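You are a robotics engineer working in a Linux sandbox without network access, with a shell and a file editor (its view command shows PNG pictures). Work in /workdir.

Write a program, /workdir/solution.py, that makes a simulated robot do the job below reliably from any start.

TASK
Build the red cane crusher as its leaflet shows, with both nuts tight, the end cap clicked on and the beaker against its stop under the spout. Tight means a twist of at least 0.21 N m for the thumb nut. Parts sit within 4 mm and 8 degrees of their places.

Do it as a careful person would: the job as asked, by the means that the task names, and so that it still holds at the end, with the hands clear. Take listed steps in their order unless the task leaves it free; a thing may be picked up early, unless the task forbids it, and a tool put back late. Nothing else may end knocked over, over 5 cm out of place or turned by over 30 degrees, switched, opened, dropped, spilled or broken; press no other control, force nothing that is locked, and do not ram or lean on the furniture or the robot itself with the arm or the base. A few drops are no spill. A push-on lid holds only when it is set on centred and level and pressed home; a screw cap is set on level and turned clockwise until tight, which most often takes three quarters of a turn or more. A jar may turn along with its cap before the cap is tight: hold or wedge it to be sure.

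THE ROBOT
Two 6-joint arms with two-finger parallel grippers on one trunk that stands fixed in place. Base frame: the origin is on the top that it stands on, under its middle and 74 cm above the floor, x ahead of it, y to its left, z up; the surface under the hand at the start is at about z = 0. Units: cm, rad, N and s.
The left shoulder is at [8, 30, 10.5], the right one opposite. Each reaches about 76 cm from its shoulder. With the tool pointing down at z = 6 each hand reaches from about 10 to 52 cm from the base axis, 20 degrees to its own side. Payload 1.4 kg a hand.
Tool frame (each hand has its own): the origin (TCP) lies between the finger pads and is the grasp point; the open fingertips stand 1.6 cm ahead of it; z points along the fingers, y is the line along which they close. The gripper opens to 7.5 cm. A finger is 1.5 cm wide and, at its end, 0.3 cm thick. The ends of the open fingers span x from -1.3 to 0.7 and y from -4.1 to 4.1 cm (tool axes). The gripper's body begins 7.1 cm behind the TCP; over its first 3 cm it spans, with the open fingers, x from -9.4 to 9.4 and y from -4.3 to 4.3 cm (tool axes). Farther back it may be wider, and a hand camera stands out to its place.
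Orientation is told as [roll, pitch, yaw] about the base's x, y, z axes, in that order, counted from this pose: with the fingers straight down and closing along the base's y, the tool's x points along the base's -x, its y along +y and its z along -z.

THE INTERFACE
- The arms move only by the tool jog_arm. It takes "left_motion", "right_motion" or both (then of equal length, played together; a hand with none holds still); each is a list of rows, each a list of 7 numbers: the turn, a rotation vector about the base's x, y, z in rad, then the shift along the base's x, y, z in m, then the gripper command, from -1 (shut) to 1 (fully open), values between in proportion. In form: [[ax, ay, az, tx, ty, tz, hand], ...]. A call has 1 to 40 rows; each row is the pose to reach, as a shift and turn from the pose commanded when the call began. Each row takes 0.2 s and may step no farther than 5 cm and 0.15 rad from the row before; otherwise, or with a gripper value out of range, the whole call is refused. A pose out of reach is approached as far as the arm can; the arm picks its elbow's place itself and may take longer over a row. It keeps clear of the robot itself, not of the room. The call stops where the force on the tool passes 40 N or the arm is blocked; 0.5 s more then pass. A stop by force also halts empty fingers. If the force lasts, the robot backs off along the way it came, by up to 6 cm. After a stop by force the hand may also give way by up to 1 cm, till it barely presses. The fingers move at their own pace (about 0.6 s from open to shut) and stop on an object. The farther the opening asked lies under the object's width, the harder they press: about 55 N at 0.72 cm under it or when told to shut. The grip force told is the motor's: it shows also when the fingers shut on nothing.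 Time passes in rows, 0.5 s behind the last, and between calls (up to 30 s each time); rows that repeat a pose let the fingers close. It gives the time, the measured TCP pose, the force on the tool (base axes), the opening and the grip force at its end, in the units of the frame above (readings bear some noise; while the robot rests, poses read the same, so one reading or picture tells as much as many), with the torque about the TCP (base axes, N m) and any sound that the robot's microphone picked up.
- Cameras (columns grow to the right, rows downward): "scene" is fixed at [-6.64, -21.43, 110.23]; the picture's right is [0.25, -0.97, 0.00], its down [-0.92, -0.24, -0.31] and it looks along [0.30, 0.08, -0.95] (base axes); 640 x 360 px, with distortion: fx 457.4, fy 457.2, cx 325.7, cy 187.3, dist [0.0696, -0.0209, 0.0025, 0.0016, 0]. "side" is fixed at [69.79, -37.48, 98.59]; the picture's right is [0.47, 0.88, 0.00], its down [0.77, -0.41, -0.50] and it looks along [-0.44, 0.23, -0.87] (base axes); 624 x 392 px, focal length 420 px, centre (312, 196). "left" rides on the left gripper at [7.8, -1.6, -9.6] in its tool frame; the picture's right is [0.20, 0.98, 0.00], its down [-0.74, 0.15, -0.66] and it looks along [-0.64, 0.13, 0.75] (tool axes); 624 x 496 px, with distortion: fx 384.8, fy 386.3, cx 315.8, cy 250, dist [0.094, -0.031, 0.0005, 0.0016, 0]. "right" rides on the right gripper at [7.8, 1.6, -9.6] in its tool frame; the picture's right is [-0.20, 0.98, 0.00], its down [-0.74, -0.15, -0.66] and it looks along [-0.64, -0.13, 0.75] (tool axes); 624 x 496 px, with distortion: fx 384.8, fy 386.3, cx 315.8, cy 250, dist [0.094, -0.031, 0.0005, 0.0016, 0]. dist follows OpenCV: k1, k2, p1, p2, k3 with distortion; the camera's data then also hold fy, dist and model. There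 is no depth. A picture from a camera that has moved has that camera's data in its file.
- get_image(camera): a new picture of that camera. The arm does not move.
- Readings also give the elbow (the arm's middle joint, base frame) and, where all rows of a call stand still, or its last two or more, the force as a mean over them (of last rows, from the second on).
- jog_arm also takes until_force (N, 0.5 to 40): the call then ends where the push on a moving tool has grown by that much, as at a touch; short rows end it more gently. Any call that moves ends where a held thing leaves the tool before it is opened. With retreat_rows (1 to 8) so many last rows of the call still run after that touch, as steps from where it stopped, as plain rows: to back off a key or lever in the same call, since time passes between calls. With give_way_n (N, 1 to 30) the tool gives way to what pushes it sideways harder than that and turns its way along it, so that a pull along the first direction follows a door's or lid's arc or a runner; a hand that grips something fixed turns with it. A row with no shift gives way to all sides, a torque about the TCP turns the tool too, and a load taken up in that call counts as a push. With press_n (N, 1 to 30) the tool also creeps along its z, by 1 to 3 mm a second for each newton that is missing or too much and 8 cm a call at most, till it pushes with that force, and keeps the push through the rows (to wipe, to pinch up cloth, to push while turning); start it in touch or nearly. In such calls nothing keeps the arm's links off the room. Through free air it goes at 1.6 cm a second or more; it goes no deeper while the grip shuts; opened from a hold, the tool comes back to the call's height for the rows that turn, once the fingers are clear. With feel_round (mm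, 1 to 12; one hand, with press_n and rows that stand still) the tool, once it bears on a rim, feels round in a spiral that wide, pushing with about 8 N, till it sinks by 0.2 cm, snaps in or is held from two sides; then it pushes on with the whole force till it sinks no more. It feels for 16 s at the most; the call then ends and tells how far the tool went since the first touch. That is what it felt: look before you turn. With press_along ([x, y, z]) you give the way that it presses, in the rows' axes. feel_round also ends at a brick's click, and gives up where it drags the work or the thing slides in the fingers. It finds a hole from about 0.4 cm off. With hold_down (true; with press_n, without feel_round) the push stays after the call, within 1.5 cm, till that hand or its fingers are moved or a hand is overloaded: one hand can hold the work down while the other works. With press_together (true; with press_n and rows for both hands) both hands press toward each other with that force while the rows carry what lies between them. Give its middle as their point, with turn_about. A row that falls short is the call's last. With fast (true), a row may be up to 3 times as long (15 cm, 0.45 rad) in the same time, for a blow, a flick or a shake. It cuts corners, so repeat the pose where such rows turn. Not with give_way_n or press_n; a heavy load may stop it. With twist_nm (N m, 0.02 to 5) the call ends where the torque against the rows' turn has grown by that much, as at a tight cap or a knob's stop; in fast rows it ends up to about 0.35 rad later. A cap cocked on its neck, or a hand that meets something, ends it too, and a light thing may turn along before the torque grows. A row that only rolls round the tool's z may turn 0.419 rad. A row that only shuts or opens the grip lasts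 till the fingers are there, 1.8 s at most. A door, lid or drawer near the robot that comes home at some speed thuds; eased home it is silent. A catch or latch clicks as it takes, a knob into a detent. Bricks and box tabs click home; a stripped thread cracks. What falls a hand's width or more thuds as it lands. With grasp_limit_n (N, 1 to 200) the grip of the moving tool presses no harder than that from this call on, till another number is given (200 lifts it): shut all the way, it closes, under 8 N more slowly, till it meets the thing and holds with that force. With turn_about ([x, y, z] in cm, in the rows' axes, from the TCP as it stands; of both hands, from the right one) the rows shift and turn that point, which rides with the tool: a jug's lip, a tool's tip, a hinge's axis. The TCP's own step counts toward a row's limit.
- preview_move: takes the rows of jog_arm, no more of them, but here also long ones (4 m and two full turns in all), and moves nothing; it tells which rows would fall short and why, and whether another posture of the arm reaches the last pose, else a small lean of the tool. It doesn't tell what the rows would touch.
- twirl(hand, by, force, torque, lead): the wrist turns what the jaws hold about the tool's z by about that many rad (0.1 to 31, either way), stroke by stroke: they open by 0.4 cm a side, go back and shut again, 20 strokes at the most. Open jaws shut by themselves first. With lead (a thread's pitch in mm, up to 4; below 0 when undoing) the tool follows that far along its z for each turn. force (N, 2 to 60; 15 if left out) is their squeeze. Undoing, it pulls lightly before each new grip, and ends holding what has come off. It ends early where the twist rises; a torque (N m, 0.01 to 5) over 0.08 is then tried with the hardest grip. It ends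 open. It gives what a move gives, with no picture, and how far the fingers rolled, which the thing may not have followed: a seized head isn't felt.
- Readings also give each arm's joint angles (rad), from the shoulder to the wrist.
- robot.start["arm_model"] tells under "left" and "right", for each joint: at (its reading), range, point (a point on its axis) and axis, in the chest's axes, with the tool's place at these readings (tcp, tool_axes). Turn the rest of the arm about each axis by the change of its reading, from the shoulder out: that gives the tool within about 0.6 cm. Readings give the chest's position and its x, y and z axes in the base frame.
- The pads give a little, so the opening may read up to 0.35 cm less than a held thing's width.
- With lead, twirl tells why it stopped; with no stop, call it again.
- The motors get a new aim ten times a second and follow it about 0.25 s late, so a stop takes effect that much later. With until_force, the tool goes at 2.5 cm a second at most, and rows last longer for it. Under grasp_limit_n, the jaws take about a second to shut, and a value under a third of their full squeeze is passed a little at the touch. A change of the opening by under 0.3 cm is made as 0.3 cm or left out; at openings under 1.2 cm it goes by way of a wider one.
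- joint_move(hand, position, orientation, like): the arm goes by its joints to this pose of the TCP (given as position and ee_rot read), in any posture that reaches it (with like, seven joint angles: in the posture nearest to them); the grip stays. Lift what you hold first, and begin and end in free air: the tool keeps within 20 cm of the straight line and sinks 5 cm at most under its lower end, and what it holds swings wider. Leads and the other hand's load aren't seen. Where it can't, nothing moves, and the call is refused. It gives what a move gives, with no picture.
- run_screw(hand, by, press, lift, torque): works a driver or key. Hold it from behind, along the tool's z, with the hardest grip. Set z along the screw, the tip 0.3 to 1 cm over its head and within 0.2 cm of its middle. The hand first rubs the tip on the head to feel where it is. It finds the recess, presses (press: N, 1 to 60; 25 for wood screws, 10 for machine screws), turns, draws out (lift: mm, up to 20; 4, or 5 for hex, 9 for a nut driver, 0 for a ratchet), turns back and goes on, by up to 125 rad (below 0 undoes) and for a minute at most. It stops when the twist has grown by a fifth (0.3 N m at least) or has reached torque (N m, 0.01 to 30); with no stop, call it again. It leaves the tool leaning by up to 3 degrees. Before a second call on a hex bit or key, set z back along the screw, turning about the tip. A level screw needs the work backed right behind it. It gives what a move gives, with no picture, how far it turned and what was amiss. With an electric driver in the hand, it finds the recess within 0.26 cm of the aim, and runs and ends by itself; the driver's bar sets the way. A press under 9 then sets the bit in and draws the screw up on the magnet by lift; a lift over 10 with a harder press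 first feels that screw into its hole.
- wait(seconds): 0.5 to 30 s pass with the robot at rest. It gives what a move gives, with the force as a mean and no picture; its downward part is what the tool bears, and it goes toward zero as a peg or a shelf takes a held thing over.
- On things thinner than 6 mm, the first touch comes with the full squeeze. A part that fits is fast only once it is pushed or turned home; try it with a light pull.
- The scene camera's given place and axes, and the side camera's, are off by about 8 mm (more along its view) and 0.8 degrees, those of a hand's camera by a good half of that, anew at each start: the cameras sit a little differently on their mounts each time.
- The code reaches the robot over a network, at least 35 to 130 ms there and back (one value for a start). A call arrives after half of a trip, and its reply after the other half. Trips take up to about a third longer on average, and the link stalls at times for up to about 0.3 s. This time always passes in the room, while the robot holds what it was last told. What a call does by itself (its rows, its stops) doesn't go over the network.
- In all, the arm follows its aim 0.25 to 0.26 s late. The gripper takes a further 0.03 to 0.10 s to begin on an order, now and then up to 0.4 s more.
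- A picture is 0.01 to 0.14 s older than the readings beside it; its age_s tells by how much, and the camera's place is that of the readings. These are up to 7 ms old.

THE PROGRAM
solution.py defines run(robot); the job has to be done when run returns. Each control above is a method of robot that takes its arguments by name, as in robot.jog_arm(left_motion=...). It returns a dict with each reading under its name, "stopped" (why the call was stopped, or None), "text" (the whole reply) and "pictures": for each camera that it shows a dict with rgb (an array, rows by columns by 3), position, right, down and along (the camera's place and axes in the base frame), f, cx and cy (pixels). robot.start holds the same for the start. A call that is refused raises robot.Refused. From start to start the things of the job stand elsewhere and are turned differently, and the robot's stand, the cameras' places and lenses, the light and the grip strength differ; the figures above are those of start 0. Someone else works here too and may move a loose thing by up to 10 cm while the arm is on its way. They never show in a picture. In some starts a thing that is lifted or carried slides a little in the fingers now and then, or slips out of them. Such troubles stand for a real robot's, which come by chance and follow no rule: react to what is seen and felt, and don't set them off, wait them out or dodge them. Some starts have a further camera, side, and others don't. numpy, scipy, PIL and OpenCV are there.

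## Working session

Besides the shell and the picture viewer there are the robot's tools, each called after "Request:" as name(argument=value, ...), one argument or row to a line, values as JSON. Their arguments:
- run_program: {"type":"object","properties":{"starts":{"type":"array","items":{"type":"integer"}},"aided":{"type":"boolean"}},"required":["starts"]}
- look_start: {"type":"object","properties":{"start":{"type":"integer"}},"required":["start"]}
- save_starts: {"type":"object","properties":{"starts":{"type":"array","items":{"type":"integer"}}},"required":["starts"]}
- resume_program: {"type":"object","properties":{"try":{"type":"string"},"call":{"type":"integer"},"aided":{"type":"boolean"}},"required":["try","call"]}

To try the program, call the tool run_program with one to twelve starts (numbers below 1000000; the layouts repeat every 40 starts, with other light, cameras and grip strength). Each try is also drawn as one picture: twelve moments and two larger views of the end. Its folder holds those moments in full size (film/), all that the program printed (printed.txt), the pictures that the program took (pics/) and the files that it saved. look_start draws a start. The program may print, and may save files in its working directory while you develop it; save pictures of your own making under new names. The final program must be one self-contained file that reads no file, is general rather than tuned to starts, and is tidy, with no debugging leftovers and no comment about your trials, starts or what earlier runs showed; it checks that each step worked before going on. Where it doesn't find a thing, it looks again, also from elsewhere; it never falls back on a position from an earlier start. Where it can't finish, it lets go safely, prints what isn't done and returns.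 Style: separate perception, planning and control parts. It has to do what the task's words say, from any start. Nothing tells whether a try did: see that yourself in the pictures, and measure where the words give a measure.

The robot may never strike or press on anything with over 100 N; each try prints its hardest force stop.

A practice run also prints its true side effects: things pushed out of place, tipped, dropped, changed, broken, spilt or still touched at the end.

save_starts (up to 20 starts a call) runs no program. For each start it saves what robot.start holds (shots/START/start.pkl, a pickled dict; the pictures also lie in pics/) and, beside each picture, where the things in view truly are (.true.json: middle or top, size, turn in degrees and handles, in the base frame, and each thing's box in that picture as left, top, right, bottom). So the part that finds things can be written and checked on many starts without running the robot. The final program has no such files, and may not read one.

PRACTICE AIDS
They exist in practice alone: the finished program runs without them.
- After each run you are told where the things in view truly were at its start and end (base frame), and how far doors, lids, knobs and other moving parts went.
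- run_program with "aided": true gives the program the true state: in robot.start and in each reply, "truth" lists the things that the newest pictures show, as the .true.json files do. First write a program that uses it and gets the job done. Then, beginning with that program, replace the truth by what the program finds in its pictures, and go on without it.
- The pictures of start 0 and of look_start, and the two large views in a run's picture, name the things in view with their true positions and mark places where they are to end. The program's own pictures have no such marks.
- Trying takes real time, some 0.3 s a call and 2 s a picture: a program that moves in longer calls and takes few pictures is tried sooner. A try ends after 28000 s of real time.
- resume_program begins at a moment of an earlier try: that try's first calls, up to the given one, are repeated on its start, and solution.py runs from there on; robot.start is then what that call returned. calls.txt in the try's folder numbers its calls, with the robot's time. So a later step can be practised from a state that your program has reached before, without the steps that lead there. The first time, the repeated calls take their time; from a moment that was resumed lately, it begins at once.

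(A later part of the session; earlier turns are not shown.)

```bash
cd /workdir; python3 - <<'E'
s=open('src/c_shape.py').read()
a=s.index('@dataclass(eq=False)\nclass Seat');b=s.index('COUNTS = {')
s=s[:a]+'''@dataclass(eq=False)
class Seat:
    """A part's place in the base's frame. On its way down it enters or passes something at each of the heights in
    `gates`, and it falls the last `drop` on its own. `shaft` is the seat of the roll over whose shaft it goes."""
    kind: Kind
    place: tuple
    gates: tuple
    drop: float = 0.0
    shaft: "Seat" = None


ROLL_SEATS = [Seat(kind, (*at, 8.3), (1.5,)) for kind, at in zip((LONG_ROLL, SHORT_ROLL, SHORT_ROLL), SOCKETS[::-1])]


def _on_shaft(kind, roll, z, gates=(), drop=0.0):
    top = roll.place[2] + roll.kind.corners[:, 2].max()
    return Seat(kind, (*roll.place[:2], z), (top - z, *gates), drop, roll)


SEATS = ([Seat(BUSH, (*roll.place[:2], 8.1), (1.1,), 0.45) for roll in ROLL_SEATS] + ROLL_SEATS
         + [Seat(SLEEVE, (*at, TRAY_FLOOR), (STUD_TOP - TRAY_FLOOR,)) for at in STUDS]
         + [Seat(PLATE, (0, 3.2, 16.3), (6.4, 3.3, 2.3))]
         + [_on_shaft(BUSH, roll, 16.0, (1.1,), 0.45) for roll in ROLL_SEATS]
         + [Seat(NUT, (*at, 17.1), (STUD_TOP - 17.1,)) for at in STUDS]
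         + [_on_shaft(GEAR, roll, 17.7, (1.0,) * (roll.kind is SHORT_ROLL)) for roll in ROLL_SEATS]
         + [_on_shaft(CRANK, ROLL_SEATS[0], 19.7), _on_shaft(CAP, ROLL_SEATS[0], 21.7),
            Seat(BEAKER, (0, -5.65, BASE_TOP), (0.8,))])
'''+s[b:]
open('src/c_shape.py','w').write(s)
s=open('src/h_plan.py').read()
s=s.replace("seat.travel","seat.gates[0]")
s=s.replace('''        onward = np.min([self._merged(self.efforts(at, rises)) for at in seat_poses(self.scene, seat)], 0)
''','''        onward = self._merged(self.efforts(self.scene.base.frame.at @ pose(seat.place), rises))
''')
a=s.index('def seat_poses');b=s.index('def standing');s=s[:a]+s[b:]
a=s.index('def seat_postures')
s=s[:a]+'''def best_pose(arm, solids, in_tool, opening, poses, rises):
    """The one of a held part's poses that the arm takes with the least effort, also so much above it."""
    space = Space(arm, hand_balls(arm.hand, min(opening + 0.6, FULL_OPENING)), solids)
    for sunk in (0.0, 0.15, 0.3):
        efforts = posture_efforts(space, poses @ inverse(in_tool), np.maximum(rises, min(rises) + sunk))
        if np.isfinite(efforts).any():
            return poses[efforts.argmin()]
    raise Trouble(f"the {arm.hand} hand cannot bring the part there as it holds it")


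'''
s=s.replace('''            rests, puts, takes = zip(*self._rests())
''','''            rests, puts, takes = zip((None, onward + np.inf, onward + np.inf), *self._rests())
''').replace("rests, puts, takes = [None, *rests], np.array(puts), np.array(takes)","puts, takes = np.array(puts), np.array(takes)").replace("by_rest.argmin(0) + 1","by_rest.argmin(0)")
s=s.replace("yield let_go, put","yield (let_go, lying), put").replace('''or to the pose `rest` on the table."""''','''or onto the table, where `rest` holds the poses in which it
    is let go and in which it then lies."""''').replace("    rest: np.ndarray = None","    rest: tuple = None")
open('src/h_plan.py','w').write(s)

s=open('src/f_find.py').read()
s=s.replace("    fitted: bool = False\n","    seat: Seat = None\n")
s=s.replace('''    def missing(self):''','''    def fitted(self, seat):
        return next((part for part in self.parts if part.seat is seat), None)

    def missing(self):''')
open('src/f_find.py','w').write(s)

s=open('src/i_drive.py').read()
s=s.replace('''    SHAKE = np.array([1, 1, -1.1, 1.3, 1.2, 1.2]) * 0.7 * DEG
''','''    STIFFNESS = np.array([80.0, 80.0, 80.0, 20.0, 10.0, 10.0])
''')
s=s.replace('''        self.aim = {hand: self.read(hand) for hand in HANDS}
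''','''        self.aim = {hand: self.read(hand) for hand in HANDS}
        self.trim = {hand: np.zeros(6) for hand in HANDS}
''')
s=s.replace('''        return self.arms[hand].true_joints(self.aim[hand], self.load[hand])
''','''        return self.wish[hand]

    def droop(self, hand, q):
        """By how much the load keeps the joints from their aims."""
        arm = self.arms[hand]
        return (arm.torques(q, self.load[hand]) - arm.torques(q)) / self.STIFFNESS - self.trim[hand]

    def steady(self, hand):
        miss = self.aimed(hand) - self.joints(hand)
        if self.load[hand] > 0.12 and np.abs(miss).max() > 0.7 * DEG:
            self.trim[hand] += miss
            self.play(hand, [self.aimed(hand)] * 2)

    def relax(self, hand):
        """Aims the arm where it is, so that it neither bears nor presses on anything."""
        q = self.joints(hand)
        self.load[hand], self.trim[hand] = 0.0, np.zeros(6)
        self.play(hand, [q] * 2)
''')
s=s.replace('''        self.load = dict.fromkeys(HANDS, 0.0)
''','''        self.load = dict.fromkeys(HANDS, 0.0)
        self.wish = {hand: self.joints(hand) for hand in HANDS}
''')
s=s.replace('''        aims = self.arms[hand].read_joints(np.array(postures), self.load[hand])
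''','''        postures, self.wish[hand] = np.array(postures), postures[-1]
        aims = self.arms[hand].read_joints(postures, self.load[hand]) - self.droop(hand, postures)
''')
s=s.replace('''                self.aim[hand] = self.read(hand)
                return stopped''','''                self.aim[hand], self.wish[hand] = self.read(hand), self.joints(hand)
                return stopped''')
a=s.index('    def lift(')
s=s[:a]+'''    def lift(self, hand, height, load):
        self.load[hand] = load
        self.reach(hand, shifted(self.tool(hand), height * Z))
        self.steady(hand)


'''
open('src/i_drive.py','w').write(s)

s=open('src/j_hands.py').read()
s=s.replace('''        part, at = self.held[hand], self.drive.tool(hand) @ self.in_tool(hand)
''','''        part, at = self.held[hand], self.drive.tool(hand) @ self.in_tool(hand)
        self.drive.relax(hand)
''').replace('''        self.drive.load[hand] = 0.0
''','').replace("        self.scene.parts.append(part)\n","        self.scene.parts.append(part)\n        return part\n")
s=s.replace('''            drive.follow(hand, [start, goal], opening=opening)
            return
''','''            drive.follow(hand, [start, goal], opening=opening)
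            drive.steady(hand)
            return
''').replace("        drive.follow(hand, into, 7.0)\n","        drive.steady(hand)\n        drive.follow(hand, into, 7.0)\n")
s=s.replace("drive, start = self.drive, self.drive.joints(hand)","drive, start = self.drive, self.drive.joints(hand)")
open('src/j_hands.py','w').write(s)

s=open('src/k_work.py').read()
s=s.replace("if each.fitted]","if each.seat]")
s=s.rstrip()+'''

    def put(self, hand, rest):
        """Sets the held part down on the table."""
        drive, arm, kind = self.drive, self.arms[hand], self.held[hand].kind
        self.check_hold(hand)
        turns = np.zeros(1) if kind.fold == 1 else np.arange(72) * np.pi / 36
        tool = best_pose(arm, self.scene.solids(), self.in_tool(hand), drive.opening(hand), rest[0] @ spin(turns),
                         (0.1, 2.5)) @ inverse(self.in_tool(hand))
        self.go(hand, arm.joints_for(shifted(tool, 2.5 * Z)))
        drive.reach(hand, shifted(tool, -0.25 * Z), 3.0)
        log("put", step_between(tool, drive.tool(hand))[3:])
        part = self.let_go(hand, 0.5)
        drive.play(hand, [drive.aimed(hand)] * 4)
        part.frame.at = rest[1]
        return part

    def check_hold(self, hand):
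        """Finds the held part's pose in the fingers."""
        part, picture = self.held[hand], self.drive.picture(hand)
        part.frame.parent, picture.frame.cov, before = picture.frame, None, part.frame.at
        for reaches in ((8, 3, 3), (2.5, 2, 1.6)):
            outlines = [Outline(picture, part.kind.shape, part.frame)]
            settle(outlines, {part.frame: before}, reaches, keep=False)
        log("hold", agreement(outlines), step_between(before, part.frame.at) * [57, 57, 57, 1, 1, 1])
        self.outlines = outlines

    def target(self, hand, seat, gate, both=False):
        """The tool's pose, as the arm's model has it, with the held part seated, by fresh pictures."""
        part, base = self.held[hand], self.scene.base
        part.frame.cov = part.frame.cov + doubt(0.5 * DEG, 0.03)
        into_model = self.measure(hand, both)
        goal = base.frame.at @ pose(seat.place)
        if seat.shaft and gate == seat.gates[0]:
            top = seat.place[2] + gate - seat.shaft.place[2]
            goal = shifted(goal, (carry(self.scene.fitted(seat.shaft).frame.world(), top * Z) - goal[:3, 3]) * [1, 1, 0])
        at = inverse(goal) @ part.frame.world()
        log("off", at[:3, 3], "tilt", at[:2, 2] / DEG, "yaw", yaw_of(at) / DEG, "in tool", self.in_tool(hand)[:3, 3])
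        move = follows(part.kind, part.frame.world(), goal, (0, 0, 0))
        if part.kind is GEAR:
            move = turn_about(goal[:3, 3], rot_about(Z, self.mesh_turn(seat, move @ part.frame.world()))) @ move
        snap(self.outlines, part.kind.name[:3], part.frame.world()[:3, 3] if part.kind is not PLATE else None, 5)
        return into_model @ move @ inverse(into_model) @ self.drive.tool(hand)

    def mesh_turn(self, seat, at):
        """The least turn with which a gear in a pose meshes with the gear on the long shaft."""
        mate = next((part for part in self.scene.parts if part.kind is GEAR and part.seat and part.seat is not seat
                     and part.seat.shaft is ROLL_SEATS[0]), None)
        if mate is None:
            return 0.0
        between = np.arctan2(*(at[:3, 3] - mate.middle())[1::-1])
        return wrap(2 * between - yaw_of(mate.frame.world()) - yaw_of(at) + np.pi / 12, np.pi / 6)

    def fit(self, hand, seat):
        """Brings the held part down into its seat and keeps hold of it."""
        drive, arm, kind = self.drive, self.arms[hand], seat.kind
        self.check_hold(hand)
        turns = np.zeros(1) if kind.fold == 1 else np.arange(48) * np.pi / 24
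        poses = self.scene.base.frame.at @ pose(seat.place) @ spin(turns)
        if kind is GEAR:
            poses = poses @ spin(np.array([self.mesh_turn(seat, at) for at in poses]))
        rises = seat.drop, (seat.drop + seat.gates[0]) / 2, seat.gates[0] + 0.7
        tool = best_pose(arm, self.scene.solids(), self.in_tool(hand), drive.opening(hand), poses, rises) @ inverse(self.in_tool(hand))
        self.go(hand, self.space(hand).way_out(arm.joints_for(shifted(tool, rises[-1] * Z)), 0.7, self.rng)[-1])
        for gate, after in zip(seat.gates, seat.gates[1:] + (0.0,)):
            self.enter(hand, seat, gate, after)
        self.slide(hand, seat.drop - 0.35)

    def height(self, hand):
        """How far the held part's origin is from where it is to be seated."""
        origin = self.in_tool(hand)[:3, 3]
        return carry(self.drive.tool(hand), origin) - carry(self.seated, origin)

    def slide(self, hand, height):
        """Moves the held part down to a height over its seat, a short way at a time, till something stops it."""
        while True:
            level = max(height, self.height(hand)[2] - 1.8)
            self.drive.reach(hand, shifted(self.seated, level * Z), 3.5)
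            log("slide", level, self.height(hand), self.drive.readings[hand + "_ft_force"])
            if level == height or self.height(hand)[2] > level + 1.0:
                return

    def enter(self, hand, seat, gate, after):
        """Gets the held part past one of its seat's gates."""
        drive, arm, trim = self.drive, self.arms[hand], np.zeros(3)
        first = gate == seat.gates[0]
        if not first:
            self.slide(hand, gate + 0.4)
        for attempt in range(8):
            if attempt % 2 == 0 and (first or attempt or seat.kind in (GEAR, PLATE)):
                self.seated = self.target(hand, seat, gate)
            top = next((h for h in (1.3, 1.0, 0.7) if arm.room(arm.joints_for(shifted(self.seated, (gate + h) * Z))) > 0.02), 0.4)
            top, low = gate + min(top, 1.3 if first else 0.5), max(gate - 0.85, seat.drop - 0.3)
            up = drive.line(hand, shifted(self.seated, trim + top * Z), step=0.7)
            down = drive.line(hand, shifted(self.seated, trim + low * Z), arm.tool(up[-1]), 0.7)
            drive.play(hand, [*up, up[-1], *down])
            miss = self.height(hand)
            log("peck", gate, miss, drive.readings[hand + "_ft_force"], drive.opening(hand))
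            if miss[2] < gate - 0.35:
                return
            trim[:2] -= 0.6 * miss[:2]
        raise Trouble(f"the {seat.kind.name} does not go in")

    def release(self, hand, seat):
        part = self.let_go(hand)
        at = pose(seat.place) @ spin(yaw_of(inverse(self.scene.base.frame.at) @ part.frame.at))
        part.frame, part.seat = Frame(at, doubt(np.array([0.5, 0.5, 3]) * DEG, 0.05), self.scene.base.frame), seat


'''
open('src/k_work.py','w').write(s)
s=open('src/a_geom.py').read()
s=s.replace("def log(*words):\n    pass\n","def log(*words):\n    pass\n\n\ndef snap(*words):\n    pass\n")
open('src/a_geom.py','w').write(s)
E
sed -i 's/M.log=devlog;/M.log=devlog;M.snap=snap;/' mk.sh
cat >> dev/devrun.py <<'E'
def save_state(W,robot,tag):
    """checkpoint for resume_program"""
    S=W.scene;d=W.drive
    part=lambda p:(p.kind.name,p.frame.at,p.frame.cov,SEATS.index(p.seat) if p.seat else None)
    st=dict(values={h:W.arms[h].values for h in HANDS},base=S.base.frame.at,wood=S.wood,boards=[(1 if len(sh.fine)>1 else -1,f.at) for sh,f in S.boards],stands=[f.at for _,f in S.stands],clutter=[(c.at,c.half,c.round) for c in S.clutter],parts=[],
        full=[part(p) for p in S.parts],held={h:part(p) for h,p in W.held.items()},drive={k:getattr(d,k) for k in('aim','trim','asked','load','wish','readings','lenses')},more={k:getattr(W,k) for k in('seated','width') if hasattr(W,k)})
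    st['drive']['readings']={k:v for k,v in d.readings.items() if k not in('pictures','truth','arm_model')}
    pickle.dump(st,open('ck_%03d_%s.pkl'%(robot.n,tag),'wb'));devlog('== checkpoint',robot.n,tag,'t=%.0f cpu=%.0f'%(d.readings['time_s'],time.process_time()))
def resume(robot,f):
    st=pickle.load(open(glob.glob('/workdir/runs/'+f+'*.pkl')[0],'rb'));K={k.name:k for k in COUNTS}
    robot.start=dict(st['drive']['readings'],pictures=st['drive']['lenses']);robot.last=robot.start;robot.n=int(f.split('ck_')[1][:3]);W=Worker(robot);S=W.scene=unpack_scene(st)
    for h in HANDS: W.arms[h].values=st['values'][h]
    vars(W.drive).update(st['drive']);vars(W).update(st['more'])
    S.parts=[Part(K[n],Frame(a,c,S.base.frame if k is not None else None),None if k is None else SEATS[k]) for n,a,c,k in st['full']]
    W.held={h:Part(K[n],Frame(a,c,Frame(W.drive.tool(h)@W.arms[h].mount(),None))) for h,(n,a,c,k) in st['held'].items()};return W
E
cat > tmp/e2.py <<'E'
def run(robot):
    robot=Spy(robot);W=Worker(robot);d=W.drive;record(d);s=dev_setup(robot,W);S=W.scene
    try:
        for k,seat in enumerate(SEATS[:13]):
            while True:
                for part in sorted([p for p in S.parts if p.kind is seat.kind and not p.seat],key=lambda p:norm(p.middle()-S.base.middle())-99*p.frame.at[2,2]):
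                    try: leg=Handling(W.arms,S,part).first_leg(seat);break
                    except Trouble as e: log(e)
                else: raise Trouble('no plan %d'%k)
                h=leg.hand;log('LEG',k,seat.kind.name,h,np.arctan2(-leg.hold[2,0],-leg.hold[2,2])/DEG,leg.grip.point,leg.rest is not None)
                W.pick(part,leg)
                if leg.rest is None: break
                W.put(h,leg.rest)
            W.fit(h,seat);save_state(W,robot,'in%d'%k)
            if seat.kind is NUT: break
            W.release(h,seat)
    except Trouble as e: print(k,e)
E
./mk.sh tmp/e2.py
```

```text
(no output)
```

Request:
run_program(
  starts=[3,19,21,37],
  aided=true,
)

```text
start 3: the program ran to its end; ended at 320 s after 181 calls; force stops 0; side effects: crush plate is still touched; picture: runs/014_start3/film.png
truly, at the start (base frame, cm): crusher base middle [28.2, 4.1, 9.3], turned -91.0 degrees; juice beaker middle [27.0, 30.5, 3.6], turned 79.0 degrees; brass bush middle [28.0, 46.3, 2.1], turned 34.0 degrees; brass bush middle [41.1, 32.7, 2.2], turned -24.0 degrees; brass bush middle [26.3, 22.7, 2.1], turned 54.0 degrees; brass bush middle [16.1, 43.6, 2.1], turned 161.0 degrees; brass bush middle [16.4, 27.6, 2.1], turned -100.0 degrees; brass bush middle [16.2, 37.5, 2.1], turned -53.0 degrees; long roll middle [47.5, 35.2, 2.2], turned -175.0 degrees; short roll middle [29.7, 39.3, 6.9], turned -37.0 degrees; short roll middle [35.0, 22.0, 6.9], turned -114.0 degrees; spacer sleeve middle [33.5, -32.7, 5.4], turned -90.0 degrees; spacer sleeve middle [33.5, -38.5, 5.4], turned -90.0 degrees; top plate middle [41.0, -27.5, 2.6], turned -90.0 degrees; gear middle [27.9, -33.8, 2.2], turned 95.0 degrees; gear middle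 [27.0, -26.5, 2.2], turned -90.0 degrees
truly, at the end (base frame, cm): crusher base middle [28.2, 4.1, 9.3], turned -91.0 degrees; juice beaker middle [27.0, 30.5, 3.6], turned 79.0 degrees; brass bush middle [28.0, 46.3, 2.1], turned 34.0 degrees; brass bush middle [41.1, 32.7, 2.2], turned -24.0 degrees; brass bush middle [33.0, 4.1, 9.1], turned 65.0 degrees; brass bush middle [16.1, 43.6, 2.1], turned 161.0 degrees; brass bush middle [29.7, 1.0, 9.1], turned 67.0 degrees; brass bush middle [29.8, 7.3, 9.1], turned 180.0 degrees; long roll middle [33.0, 4.0, 15.6], turned -121.0 degrees; short roll middle [29.8, 7.4, 14.1], turned -39.0 degrees; short roll middle [29.6, 1.0, 14.1], turned -136.0 degrees; spacer sleeve middle [31.5, 12.2, 12.2], turned -31.0 degrees; spacer sleeve middle [31.3, -4.1, 12.2], turned 18.0 degrees; top plate middle [31.9, 4.2, 23.4], turned -97.0 degrees; gear middle [27.9, -33.8, 2.2], turned 95.0 degrees; gear middle [27.0, -26.5, 2.2], turned -90.0 degrees
8 the top plate does not go in

start 19: the program ran to its end; ended at 273 s after 159 calls; force stops 0; side effects: none; picture: runs/014_start19/film.png
truly, at the start (base frame, cm): crusher base middle [31.1, -5.9, 9.3], turned -92.0 degrees; juice beaker middle [25.1, 12.5, 3.6], turned 118.0 degrees; brass bush middle [40.6, 41.9, 0.9], turned -107.0 degrees; brass bush middle [20.7, 19.3, 2.1], turned 97.0 degrees; brass bush middle [42.7, 8.5, 1.1], turned 154.0 degrees; brass bush middle [17.9, 36.2, 2.1], turned -102.0 degrees; brass bush middle [28.4, 35.0, 2.1], turned -4.0 degrees; brass bush middle [31.6, 28.5, 2.1], turned 151.0 degrees; long roll middle [48.9, 24.2, 2.1], turned -168.0 degrees; short roll middle [26.6, 21.2, 6.9], turned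 138.0 degrees; short roll middle [35.1, 13.9, 6.9], turned 144.0 degrees; spacer sleeve middle [30.3, -43.5, 5.4], turned -104.0 degrees; spacer sleeve middle [29.0, -49.1, 5.4], turned -104.0 degrees; top plate middle [38.9, -40.2, 2.6], turned -104.0 degrees; gear middle [42.9, -26.2, 2.0], turned 174.0 degrees; gear middle [24.3, -40.5, 2.2], turned 42.0 degrees
truly, at the end (base frame, cm): crusher base middle [31.1, -5.9, 9.3], turned -92.0 degrees; juice beaker middle [25.1, 12.5, 3.6], turned 118.0 degrees; brass bush middle [40.6, 41.9, 0.9], turned -107.0 degrees; brass bush middle [36.0, -6.0, 9.1], turned 21.0 degrees; brass bush middle [42.7, 8.5, 1.1], turned 153.0 degrees; brass bush middle [17.9, 36.2, 2.1], turned -102.0 degrees; brass bush middle [32.9, -2.8, 9.1], turned -2.0 degrees; brass bush middle [32.6, -9.0, 9.1], turned 143.0 degrees; long roll middle [47.7, -13.6, 2.1], turned 26.0 degrees; short roll middle [33.0, -2.8, 14.1], turned 173.0 degrees; short roll middle [32.7, -9.0, 14.1], turned 102.0 degrees; spacer sleeve middle [34.7, 2.2, 12.2], turned -26.0 degrees; spacer sleeve middle [34.0, -14.1, 12.2], turned 11.0 degrees; top plate middle [38.9, -40.2, 2.6], turned -104.0 degrees; gear middle [42.9, -26.2, 2.0], turned 174.0 degrees; gear middle [24.3, -40.5, 2.2], turned 42.0 degrees
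8 no plan 8

start 21: the program ran to its end; ended at 307 s after 189 calls; force stops 0; side effects: crush plate is still touched; picture: runs/014_start21/film.png
truly, at the start (base frame, cm): crusher base middle [30.0, -7.0, 9.3], turned -90.0 degrees; juice beaker middle [42.1, 18.6, 3.6], turned -72.0 degrees; brass bush middle [18.8, 18.2, 2.1], turned 75.0 degrees; brass bush middle [41.0, 28.8, 2.1], turned -151.0 degrees; brass bush middle [18.7, 41.5, 0.9], turned -150.0 degrees; brass bush middle [13.3, 29.1, 0.9], turned -116.0 degrees; brass bush middle [17.9, 10.0, 2.1], turned 65.0 degrees; brass bush middle [49.1, 27.4, 1.0], turned 120.0 degrees; long roll middle [39.8, 9.7, 8.4], turned -70.0 degrees; short roll middle [31.0, 21.0, 6.9], turned -116.0 degrees; short roll middle [37.8, 35.9, 6.9], turned -55.0 degrees; spacer sleeve middle [31.4, -46.3, 5.4], turned -100.0 degrees; spacer sleeve middle [30.4, -52.0, 5.4], turned -100.0 degrees; top plate middle [39.6, -42.4, 2.6], turned -100.0 degrees; gear middle [17.6, -24.1, 1.9], turned 131.0 degrees; gear middle [26.0, -39.0, 2.2], turned -100.0 degrees
truly, at the end (base frame, cm): crusher base middle [30.0, -7.0, 9.3], turned -90.0 degrees; juice beaker middle [42.1, 18.6, 3.6], turned -72.0 degrees; brass bush middle [31.5, -10.1, 9.1], turned 12.0 degrees; brass bush middle [31.4, -3.9, 9.1], turned -135.0 degrees; brass bush middle [18.7, 41.5, 0.9], turned -150.0 degrees; brass bush middle [13.3, 29.1, 0.9], turned -116.0 degrees; brass bush middle [34.8, -6.9, 9.1], turned 44.0 degrees; brass bush middle [49.1, 27.4, 1.0], turned 120.0 degrees; long roll middle [34.8, -6.9, 15.6], turned -68.0 degrees; short roll middle [31.5, -10.0, 14.1], turned -148.0 degrees; short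 roll middle [31.5, -3.9, 14.1], turned -42.0 degrees; spacer sleeve middle [33.3, 1.2, 12.2], turned 8.0 degrees; spacer sleeve middle [33.2, -15.1, 12.2], turned -89.0 degrees; top plate middle [33.2, -6.6, 19.0], turned -89.0 degrees; gear middle [17.7, -24.1, 1.9], turned 131.0 degrees; gear middle [26.0, -39.0, 2.2], turned -100.0 degrees
8 the top plate does not go in

start 37: the program ran to its end; ended at 88 s after 56 calls; force stops 0; side effects: none; picture: runs/014_start37/film.png
truly, at the start (base frame, cm): crusher base middle [29.7, 22.1, 9.3], turned -93.0 degrees; juice beaker middle [28.0, 38.2, 3.2], turned 77.0 degrees; brass bush middle [26.3, 46.8, 2.1], turned 147.0 degrees; brass bush middle [21.5, 54.7, 2.1], turned 26.0 degrees; brass bush middle [31.7, 59.8, 2.1], turned -70.0 degrees; brass bush middle [41.7, 35.0, 0.9], turned -128.0 degrees; brass bush middle [30.0, 68.5, 0.9], turned -2.0 degrees; brass bush middle [27.7, 54.7, 2.1], turned -92.0 degrees; long roll middle [19.6, 42.8, 8.4], turned 5.0 degrees; short roll middle [16.0, 60.5, 5.7], turned 118.0 degrees; short roll middle [34.1, 76.0, 2.2], turned -173.0 degrees; spacer sleeve middle [34.4, -12.5, 5.4], turned -86.0 degrees; spacer sleeve middle [34.8, -18.3, 5.4], turned -86.0 degrees; top plate middle [41.5, -6.7, 2.6], turned -86.0 degrees; gear middle [26.8, 4.7, 2.2], turned 88.0 degrees; gear middle [27.4, -6.8, 2.2], turned -86.0 degrees
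truly, at the end (base frame, cm): crusher base middle [29.7, 22.1, 9.3], turned -93.0 degrees; juice beaker middle [28.0, 38.2, 3.2], turned 77.0 degrees; brass bush middle [34.6, 21.9, 9.1], turned 79.0 degrees; brass bush middle [37.5, 41.8, 2.1], turned 53.0 degrees; brass bush middle [31.7, 59.8, 2.1], turned -70.0 degrees; brass bush middle [41.7, 35.0, 0.9], turned -128.0 degrees; brass bush middle [30.0, 68.5, 0.9], turned -2.0 degrees; brass bush middle [31.1, 18.9, 9.1], turned -127.0 degrees; long roll middle [19.6, 42.8, 8.4], turned 5.0 degrees; short roll middle [16.0, 60.5, 5.7], turned 118.0 degrees; short roll middle [34.1, 76.0, 2.2], turned -173.0 degrees; spacer sleeve middle [34.4, -12.5, 5.4], turned -86.0 degrees; spacer sleeve middle [34.8, -18.3, 5.4], turned -86.0 degrees; top plate middle [41.5, -6.7, 2.6], turned -86.0 degrees; gear middle [26.8, 4.7, 2.2], turned 88.0 degrees; gear middle [27.4, -6.8, 2.2], turned -86.0 degrees
2 the left arm stopped on its way (stopped in row 13 (left hand): the held thing left the tool; the commanded pose is now the measured one)
```

```bash
cd /workdir; cat > lg.sh <<'E'
#!/bin/bash
# lg.sh RUN FROM TO : log between the LEG lines of two seats, compact
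awk -v a="LEG $2 " -v b="LEG $3 " 'index($0,a)==1{p=1} index($0,b)==1{p=0} p' /workdir/runs/$1/log.txt | grep -v -E "${4:-^XXX}" | sed -e 's/  */ /g;s/\[ /[/g;s/ \]/]/g' | cut -c1-${5:-170}
E
chmod +x lg.sh; ./lg.sh 014_start19 3 6 '^(sighted|at grasp|plan)' ; echo; ./lg.sh 014_start3 8 9 '^(sighted|at grasp|plan)'; echo;  ./lg.sh 014_start21 8 9 '^(sighted|at grasp|plan)'
```

```text
LEG 3 long roll left 75.0 (0, 0, 9.6) False
closed long roll -0.1 43.7
hold (np.float64(0.09351444990115497), np.float64(82.64040607055745)) [0.78 0.44 -0.54 0.13 -0.14 -0.]
measure [('bas', 'l', 0.38, 14.58), ('lon', 'l', 0.23, 89.92)] bias [-0.21 -0.18 -0.12 -0.06 -0.03 0.15]
off [0.36 -0.17 4.39] tilt [-0.26 -0.34] yaw 119.53 in tool [9.52 -0.07 3.23]
peck 1.5 [0.09 -0.05 0.79] [-0.4, -0.1, -2.5] 1.11
slide -0.35 [0.05 -0.12 -0.05] [0.2, 0.3, -2.0]
== checkpoint 71 in3 t=120 cpu=6
 ! 73 jog_arm [('heard', 'thud')]
LEG 4 short roll right 37.5 (0, 0, 6.4) False
closed short roll -0.04 47.1
hold (np.float64(0.670165144493544), np.float64(171.8291556329147)) [-0.5 0.16 0.43 0.07 0.06 0.06]
measure [('bas', 'r', 0.71, 456.57), ('sho', 'r', 0.68, 180.71)] bias [0.54 -0.01 0.37 0.12 0.05 0.13]
off [0.19 -2.2 4.98] tilt [-0.23 0.31] yaw 52.56 in tool [3.59 0.05 5.54]
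peck 1.5 [0.06 -0.12 0.56] [0.8, 1.1, -2.8] 4.24
slide -0.35 [0.24 0.01 -0.] [-2.7, -0.8, 7.0]
== checkpoint 90 in4 t=157 cpu=7
LEG 5 short roll left 37.5 (0, 0, 6.4) False
closed short roll -0.04 49.5
hold (np.float64(0.6330883525646757), np.float64(177.2357209398739)) [-0.12 0.24 1.22 0.12 0.07 0.05]
measure [('bas', 'l', 0.68, 288.88), ('sho', 'l', 0.62, 178.5)] bias [-0.25 -0.14 -0.29 0. -0.06 0.08]
off [-2.77 -1.4 4.4] tilt [-6.8 -4.11] yaw 128.31 in tool [3.85 0.14 5.39]
peck 1.5 [0.04 -0.01 0.93] [0.9, -1.9, -1.3] 4.24
slide -0.35 [0.2 -0.14 0.15] [1.8, -2.5, 1.3]
== checkpoint 109 in5 t=192 cpu=9

LEG 8 top plate right 45.0 (0, 0, 0.4) False
 ! 157 jog_arm [('head pan, tilt', [0.15, 0.986])]
 ! 158 jog_arm [('head pan, tilt', [0.15, 0.986])]
 ! 160 jog_arm [('head pan, tilt', [0.15, 0.986])]
 ! 162 jog_arm [('head pan, tilt', [0.15, 0.986])]
 ! 163 jog_arm [('head pan, tilt', [0.15, 0.986])]
closed top plate -0.03 52.5
 ! 164 jog_arm [('head pan, tilt', [0.15, 0.986])]
 ! 165 jog_arm [('head pan, tilt', [0.15, 0.986])]
hold (np.float64(0.9354370413756095), np.float64(202.88578771302895)) [-0.03 -0.04 -0.08 0. 0.03 -0.]
 ! 167 jog_arm [('head pan, tilt', [0.15, 0.986])]
 ! 168 jog_arm [('head pan, tilt', [0.15, 0.986])]
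 ! 169 jog_arm [('head pan, tilt', [0.15, 0.986])]
measure [('bas', 'r', 0.0, 0.0), ('top', 'r', 0.98, 203.18)] bias [0. 0. 0. 0. 0. 0.]
off [0.14 1.03 9.1] tilt [4.82 -1.43] yaw 0.31 in tool [0.51 0.01 1.37]
 ! 171 jog_arm [('head pan, tilt', [0.15, 0.986])]
peck 6.4 [1.33 0.98 6.73] [4.1, 0.0, 5.5] 5.97
 ! 172 jog_arm [('head pan, tilt', [0.15, 0.986])]
peck 6.4 [1.13 0.36 6.53] [5.7, 1.0, 5.6] 5.97
measure [('bas', 'r', 0.0, 0.0), ('top', 'r', 0.02, 204.69)] bias [0. 0. 0. 0. 0. 0.]
off [-0.37 1.12 6.47] tilt [2.14 -3.92] yaw -1.85 in tool [0.56 0.02 1.41]
 ! 174 jog_arm [('head pan, tilt', [0.15, 0.986])]
peck 6.4 [0.82 -0.1 6.36] [7.2, -0.4, 3.0] 5.97
 ! 175 jog_arm [('head pan, tilt', [0.15, 0.986])]
peck 6.4 [0.64 -0.17 6.33] [7.6, 0.5, 1.6] 5.97
measure [('bas', 'r', 0.0, 0.0), ('top', 'r', 0.04, 204.27)] bias [0. 0. 0. 0. 0. 0.]
off [0.17 0.65 6.25] tilt [0.92 -4.72] yaw -3.66 in tool [0.62 0.02 1.46]
 ! 177 jog_arm [('head pan, tilt', [0.15, 0.986])]
peck 6.4 [0.57 -0.22 6.43] [9.6, -0.2, 3.3] 5.97
 ! 178 jog_arm [('head pan, tilt', [0.15, 0.986])]
peck 6.4 [0.49 -0.11 6.3] [7.9, -2.7, 0.9] 5.97
measure [('bas', 'r', 0.0, 0.0), ('top', 'r', 0.09, 205.19)] bias [0. 0. 0. 0. 0. 0.]
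off [0.11 0.51 6.24] tilt [0.35 -6.] yaw -4.58 in tool [0.67 0.01 1.5]
 ! 180 jog_arm [('head pan, tilt', [0.15, 0.986])]
peck 6.4 [0.4 -0.16 6.35] [8.7, -1.2, 2.8] 5.97
 ! 181 jog_arm [('head pan, tilt', [0.15, 0.986])]
peck 6.4 [0.23 -0.05 6.32] [8.7, -0.5, 2.3] 5.97

LEG 8 top plate right -30.0 (0, 0, 0.4) False
closed top plate -0.01 52.3
hold (np.float64(0.8534819610708642), np.float64(225.0)) [-0.74 0.24 -0.14 0.05 0.04 -0.05]
measure [('bas', 'r', 0.82, 47.43), ('top', 'r', 0.77, 223.0)] bias [0.14 -0.41 -0.08 -0.08 -0.11 0.22]
off [0.62 -0.45 9.02] tilt [0.39 -1.17] yaw 0.02 in tool [0. 0.06 1.29]
peck 6.4 [0.06 0.08 5.97] [2.7, 1.1, -0.6] 5.99
slide 4.17 [0.03 0.09 4.53] [-0.4, 0.2, -2.7]
slide 3.7 [0.06 0.05 4.06] [0.7, 0.3, -0.7]
measure [('bas', 'r', 0.58, 128.03), ('top', 'r', 0.89, 233.0)] bias [0.12 0.11 -0.04 0.09 -0.07 0.18]
off [-0.03 0.07 4.03] tilt [-0.03 -0.11] yaw 0.27 in tool [-0. 0.05 1.29]
peck 3.3 [0.03 0.01 2.72] [2.4, -0.6, -1.1] 5.99
slide 2.7 [0.08 0.08 2.97] [-0.4, 0.0, -3.9]
measure [('bas', 'r', 0.64, 122.61), ('top', 'r', 0.86, 210.0)] bias [-0.31 0.08 0.16 0.14 -0.21 0.24]
off [0.2 0.18 3.04] tilt [-0.21 -0.79] yaw 0.33 in tool [0.01 0.05 1.29]
peck 2.3 [0.14 0.33 2.45] [1.0, -3.3, 7.5] 5.99
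peck 2.3 [0.02 0.17 2.46] [-1.2, -1.8, 6.3] 5.99
measure [('bas', 'r', 0.56, 156.75), ('top', 'r', 0.77, 181.0)] bias [0.27 -0.17 -0.06 0.02 0.02 0.12]
off [-0.56 -0.06 2.31] tilt [1.49 -1.12] yaw -0.65 in tool [0. 0.04 1.31]
peck 2.3 [0. 0.08 2.37] [1.4, 1.1, 2.2] 5.99
peck 2.3 [-0.06 -0.01 2.32] [2.2, -0.2, 2.2] 5.99
measure [('bas', 'r', 0.54, 170.29), ('top', 'r', 0.85, 199.0)] bias [0.25 0.02 0.1 0.01 -0.03 0.26]
off [0.1 -0.11 2.44] tilt [0.78 -1.02] yaw 0.22 in tool [-0.03 0.05 1.34]
peck 2.3 [-0.07 -0.07 2.28] [0.3, -1.7, 3.1] 5.99
peck 2.3 [0. -0.19 2.07] [0.3, 0.5, -0.8] 5.99
measure [('bas', 'r', 0.48, 170.96), ('top', 'r', 0.84, 169.0)] bias [0.11 0.21 -0.16 0.06 -0.09 0.11]
off [0.32 0.04 1.93] tilt [0.46 -0.33] yaw -0.02 in tool [-0.03 0.06 1.32]
peck 2.3 [0.06 -0.11 2.25] [1.8, -3.5, 3.0] 5.99
peck 2.3 [0.03 0.15 2.33] [1.0, -1.4, 5.9] 5.99
```

```bash
cd /workdir; ls; wc -l src/*.py
```

```text
__pycache__
bak
build
dev
lg.sh
mk.sh
mont.py
pics
runs
shots
solution.py
src
start0
tmp
   201 src/a_geom.py
   154 src/b_arm.py
   231 src/c_shape.py
   275 src/d_sight.py
   137 src/e_calib.py
   380 src/f_find.py
   202 src/h_path.py
   175 src/h_plan.py
   123 src/i_drive.py
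   111 src/j_hands.py
   172 src/k_work.py
  2161 total
```

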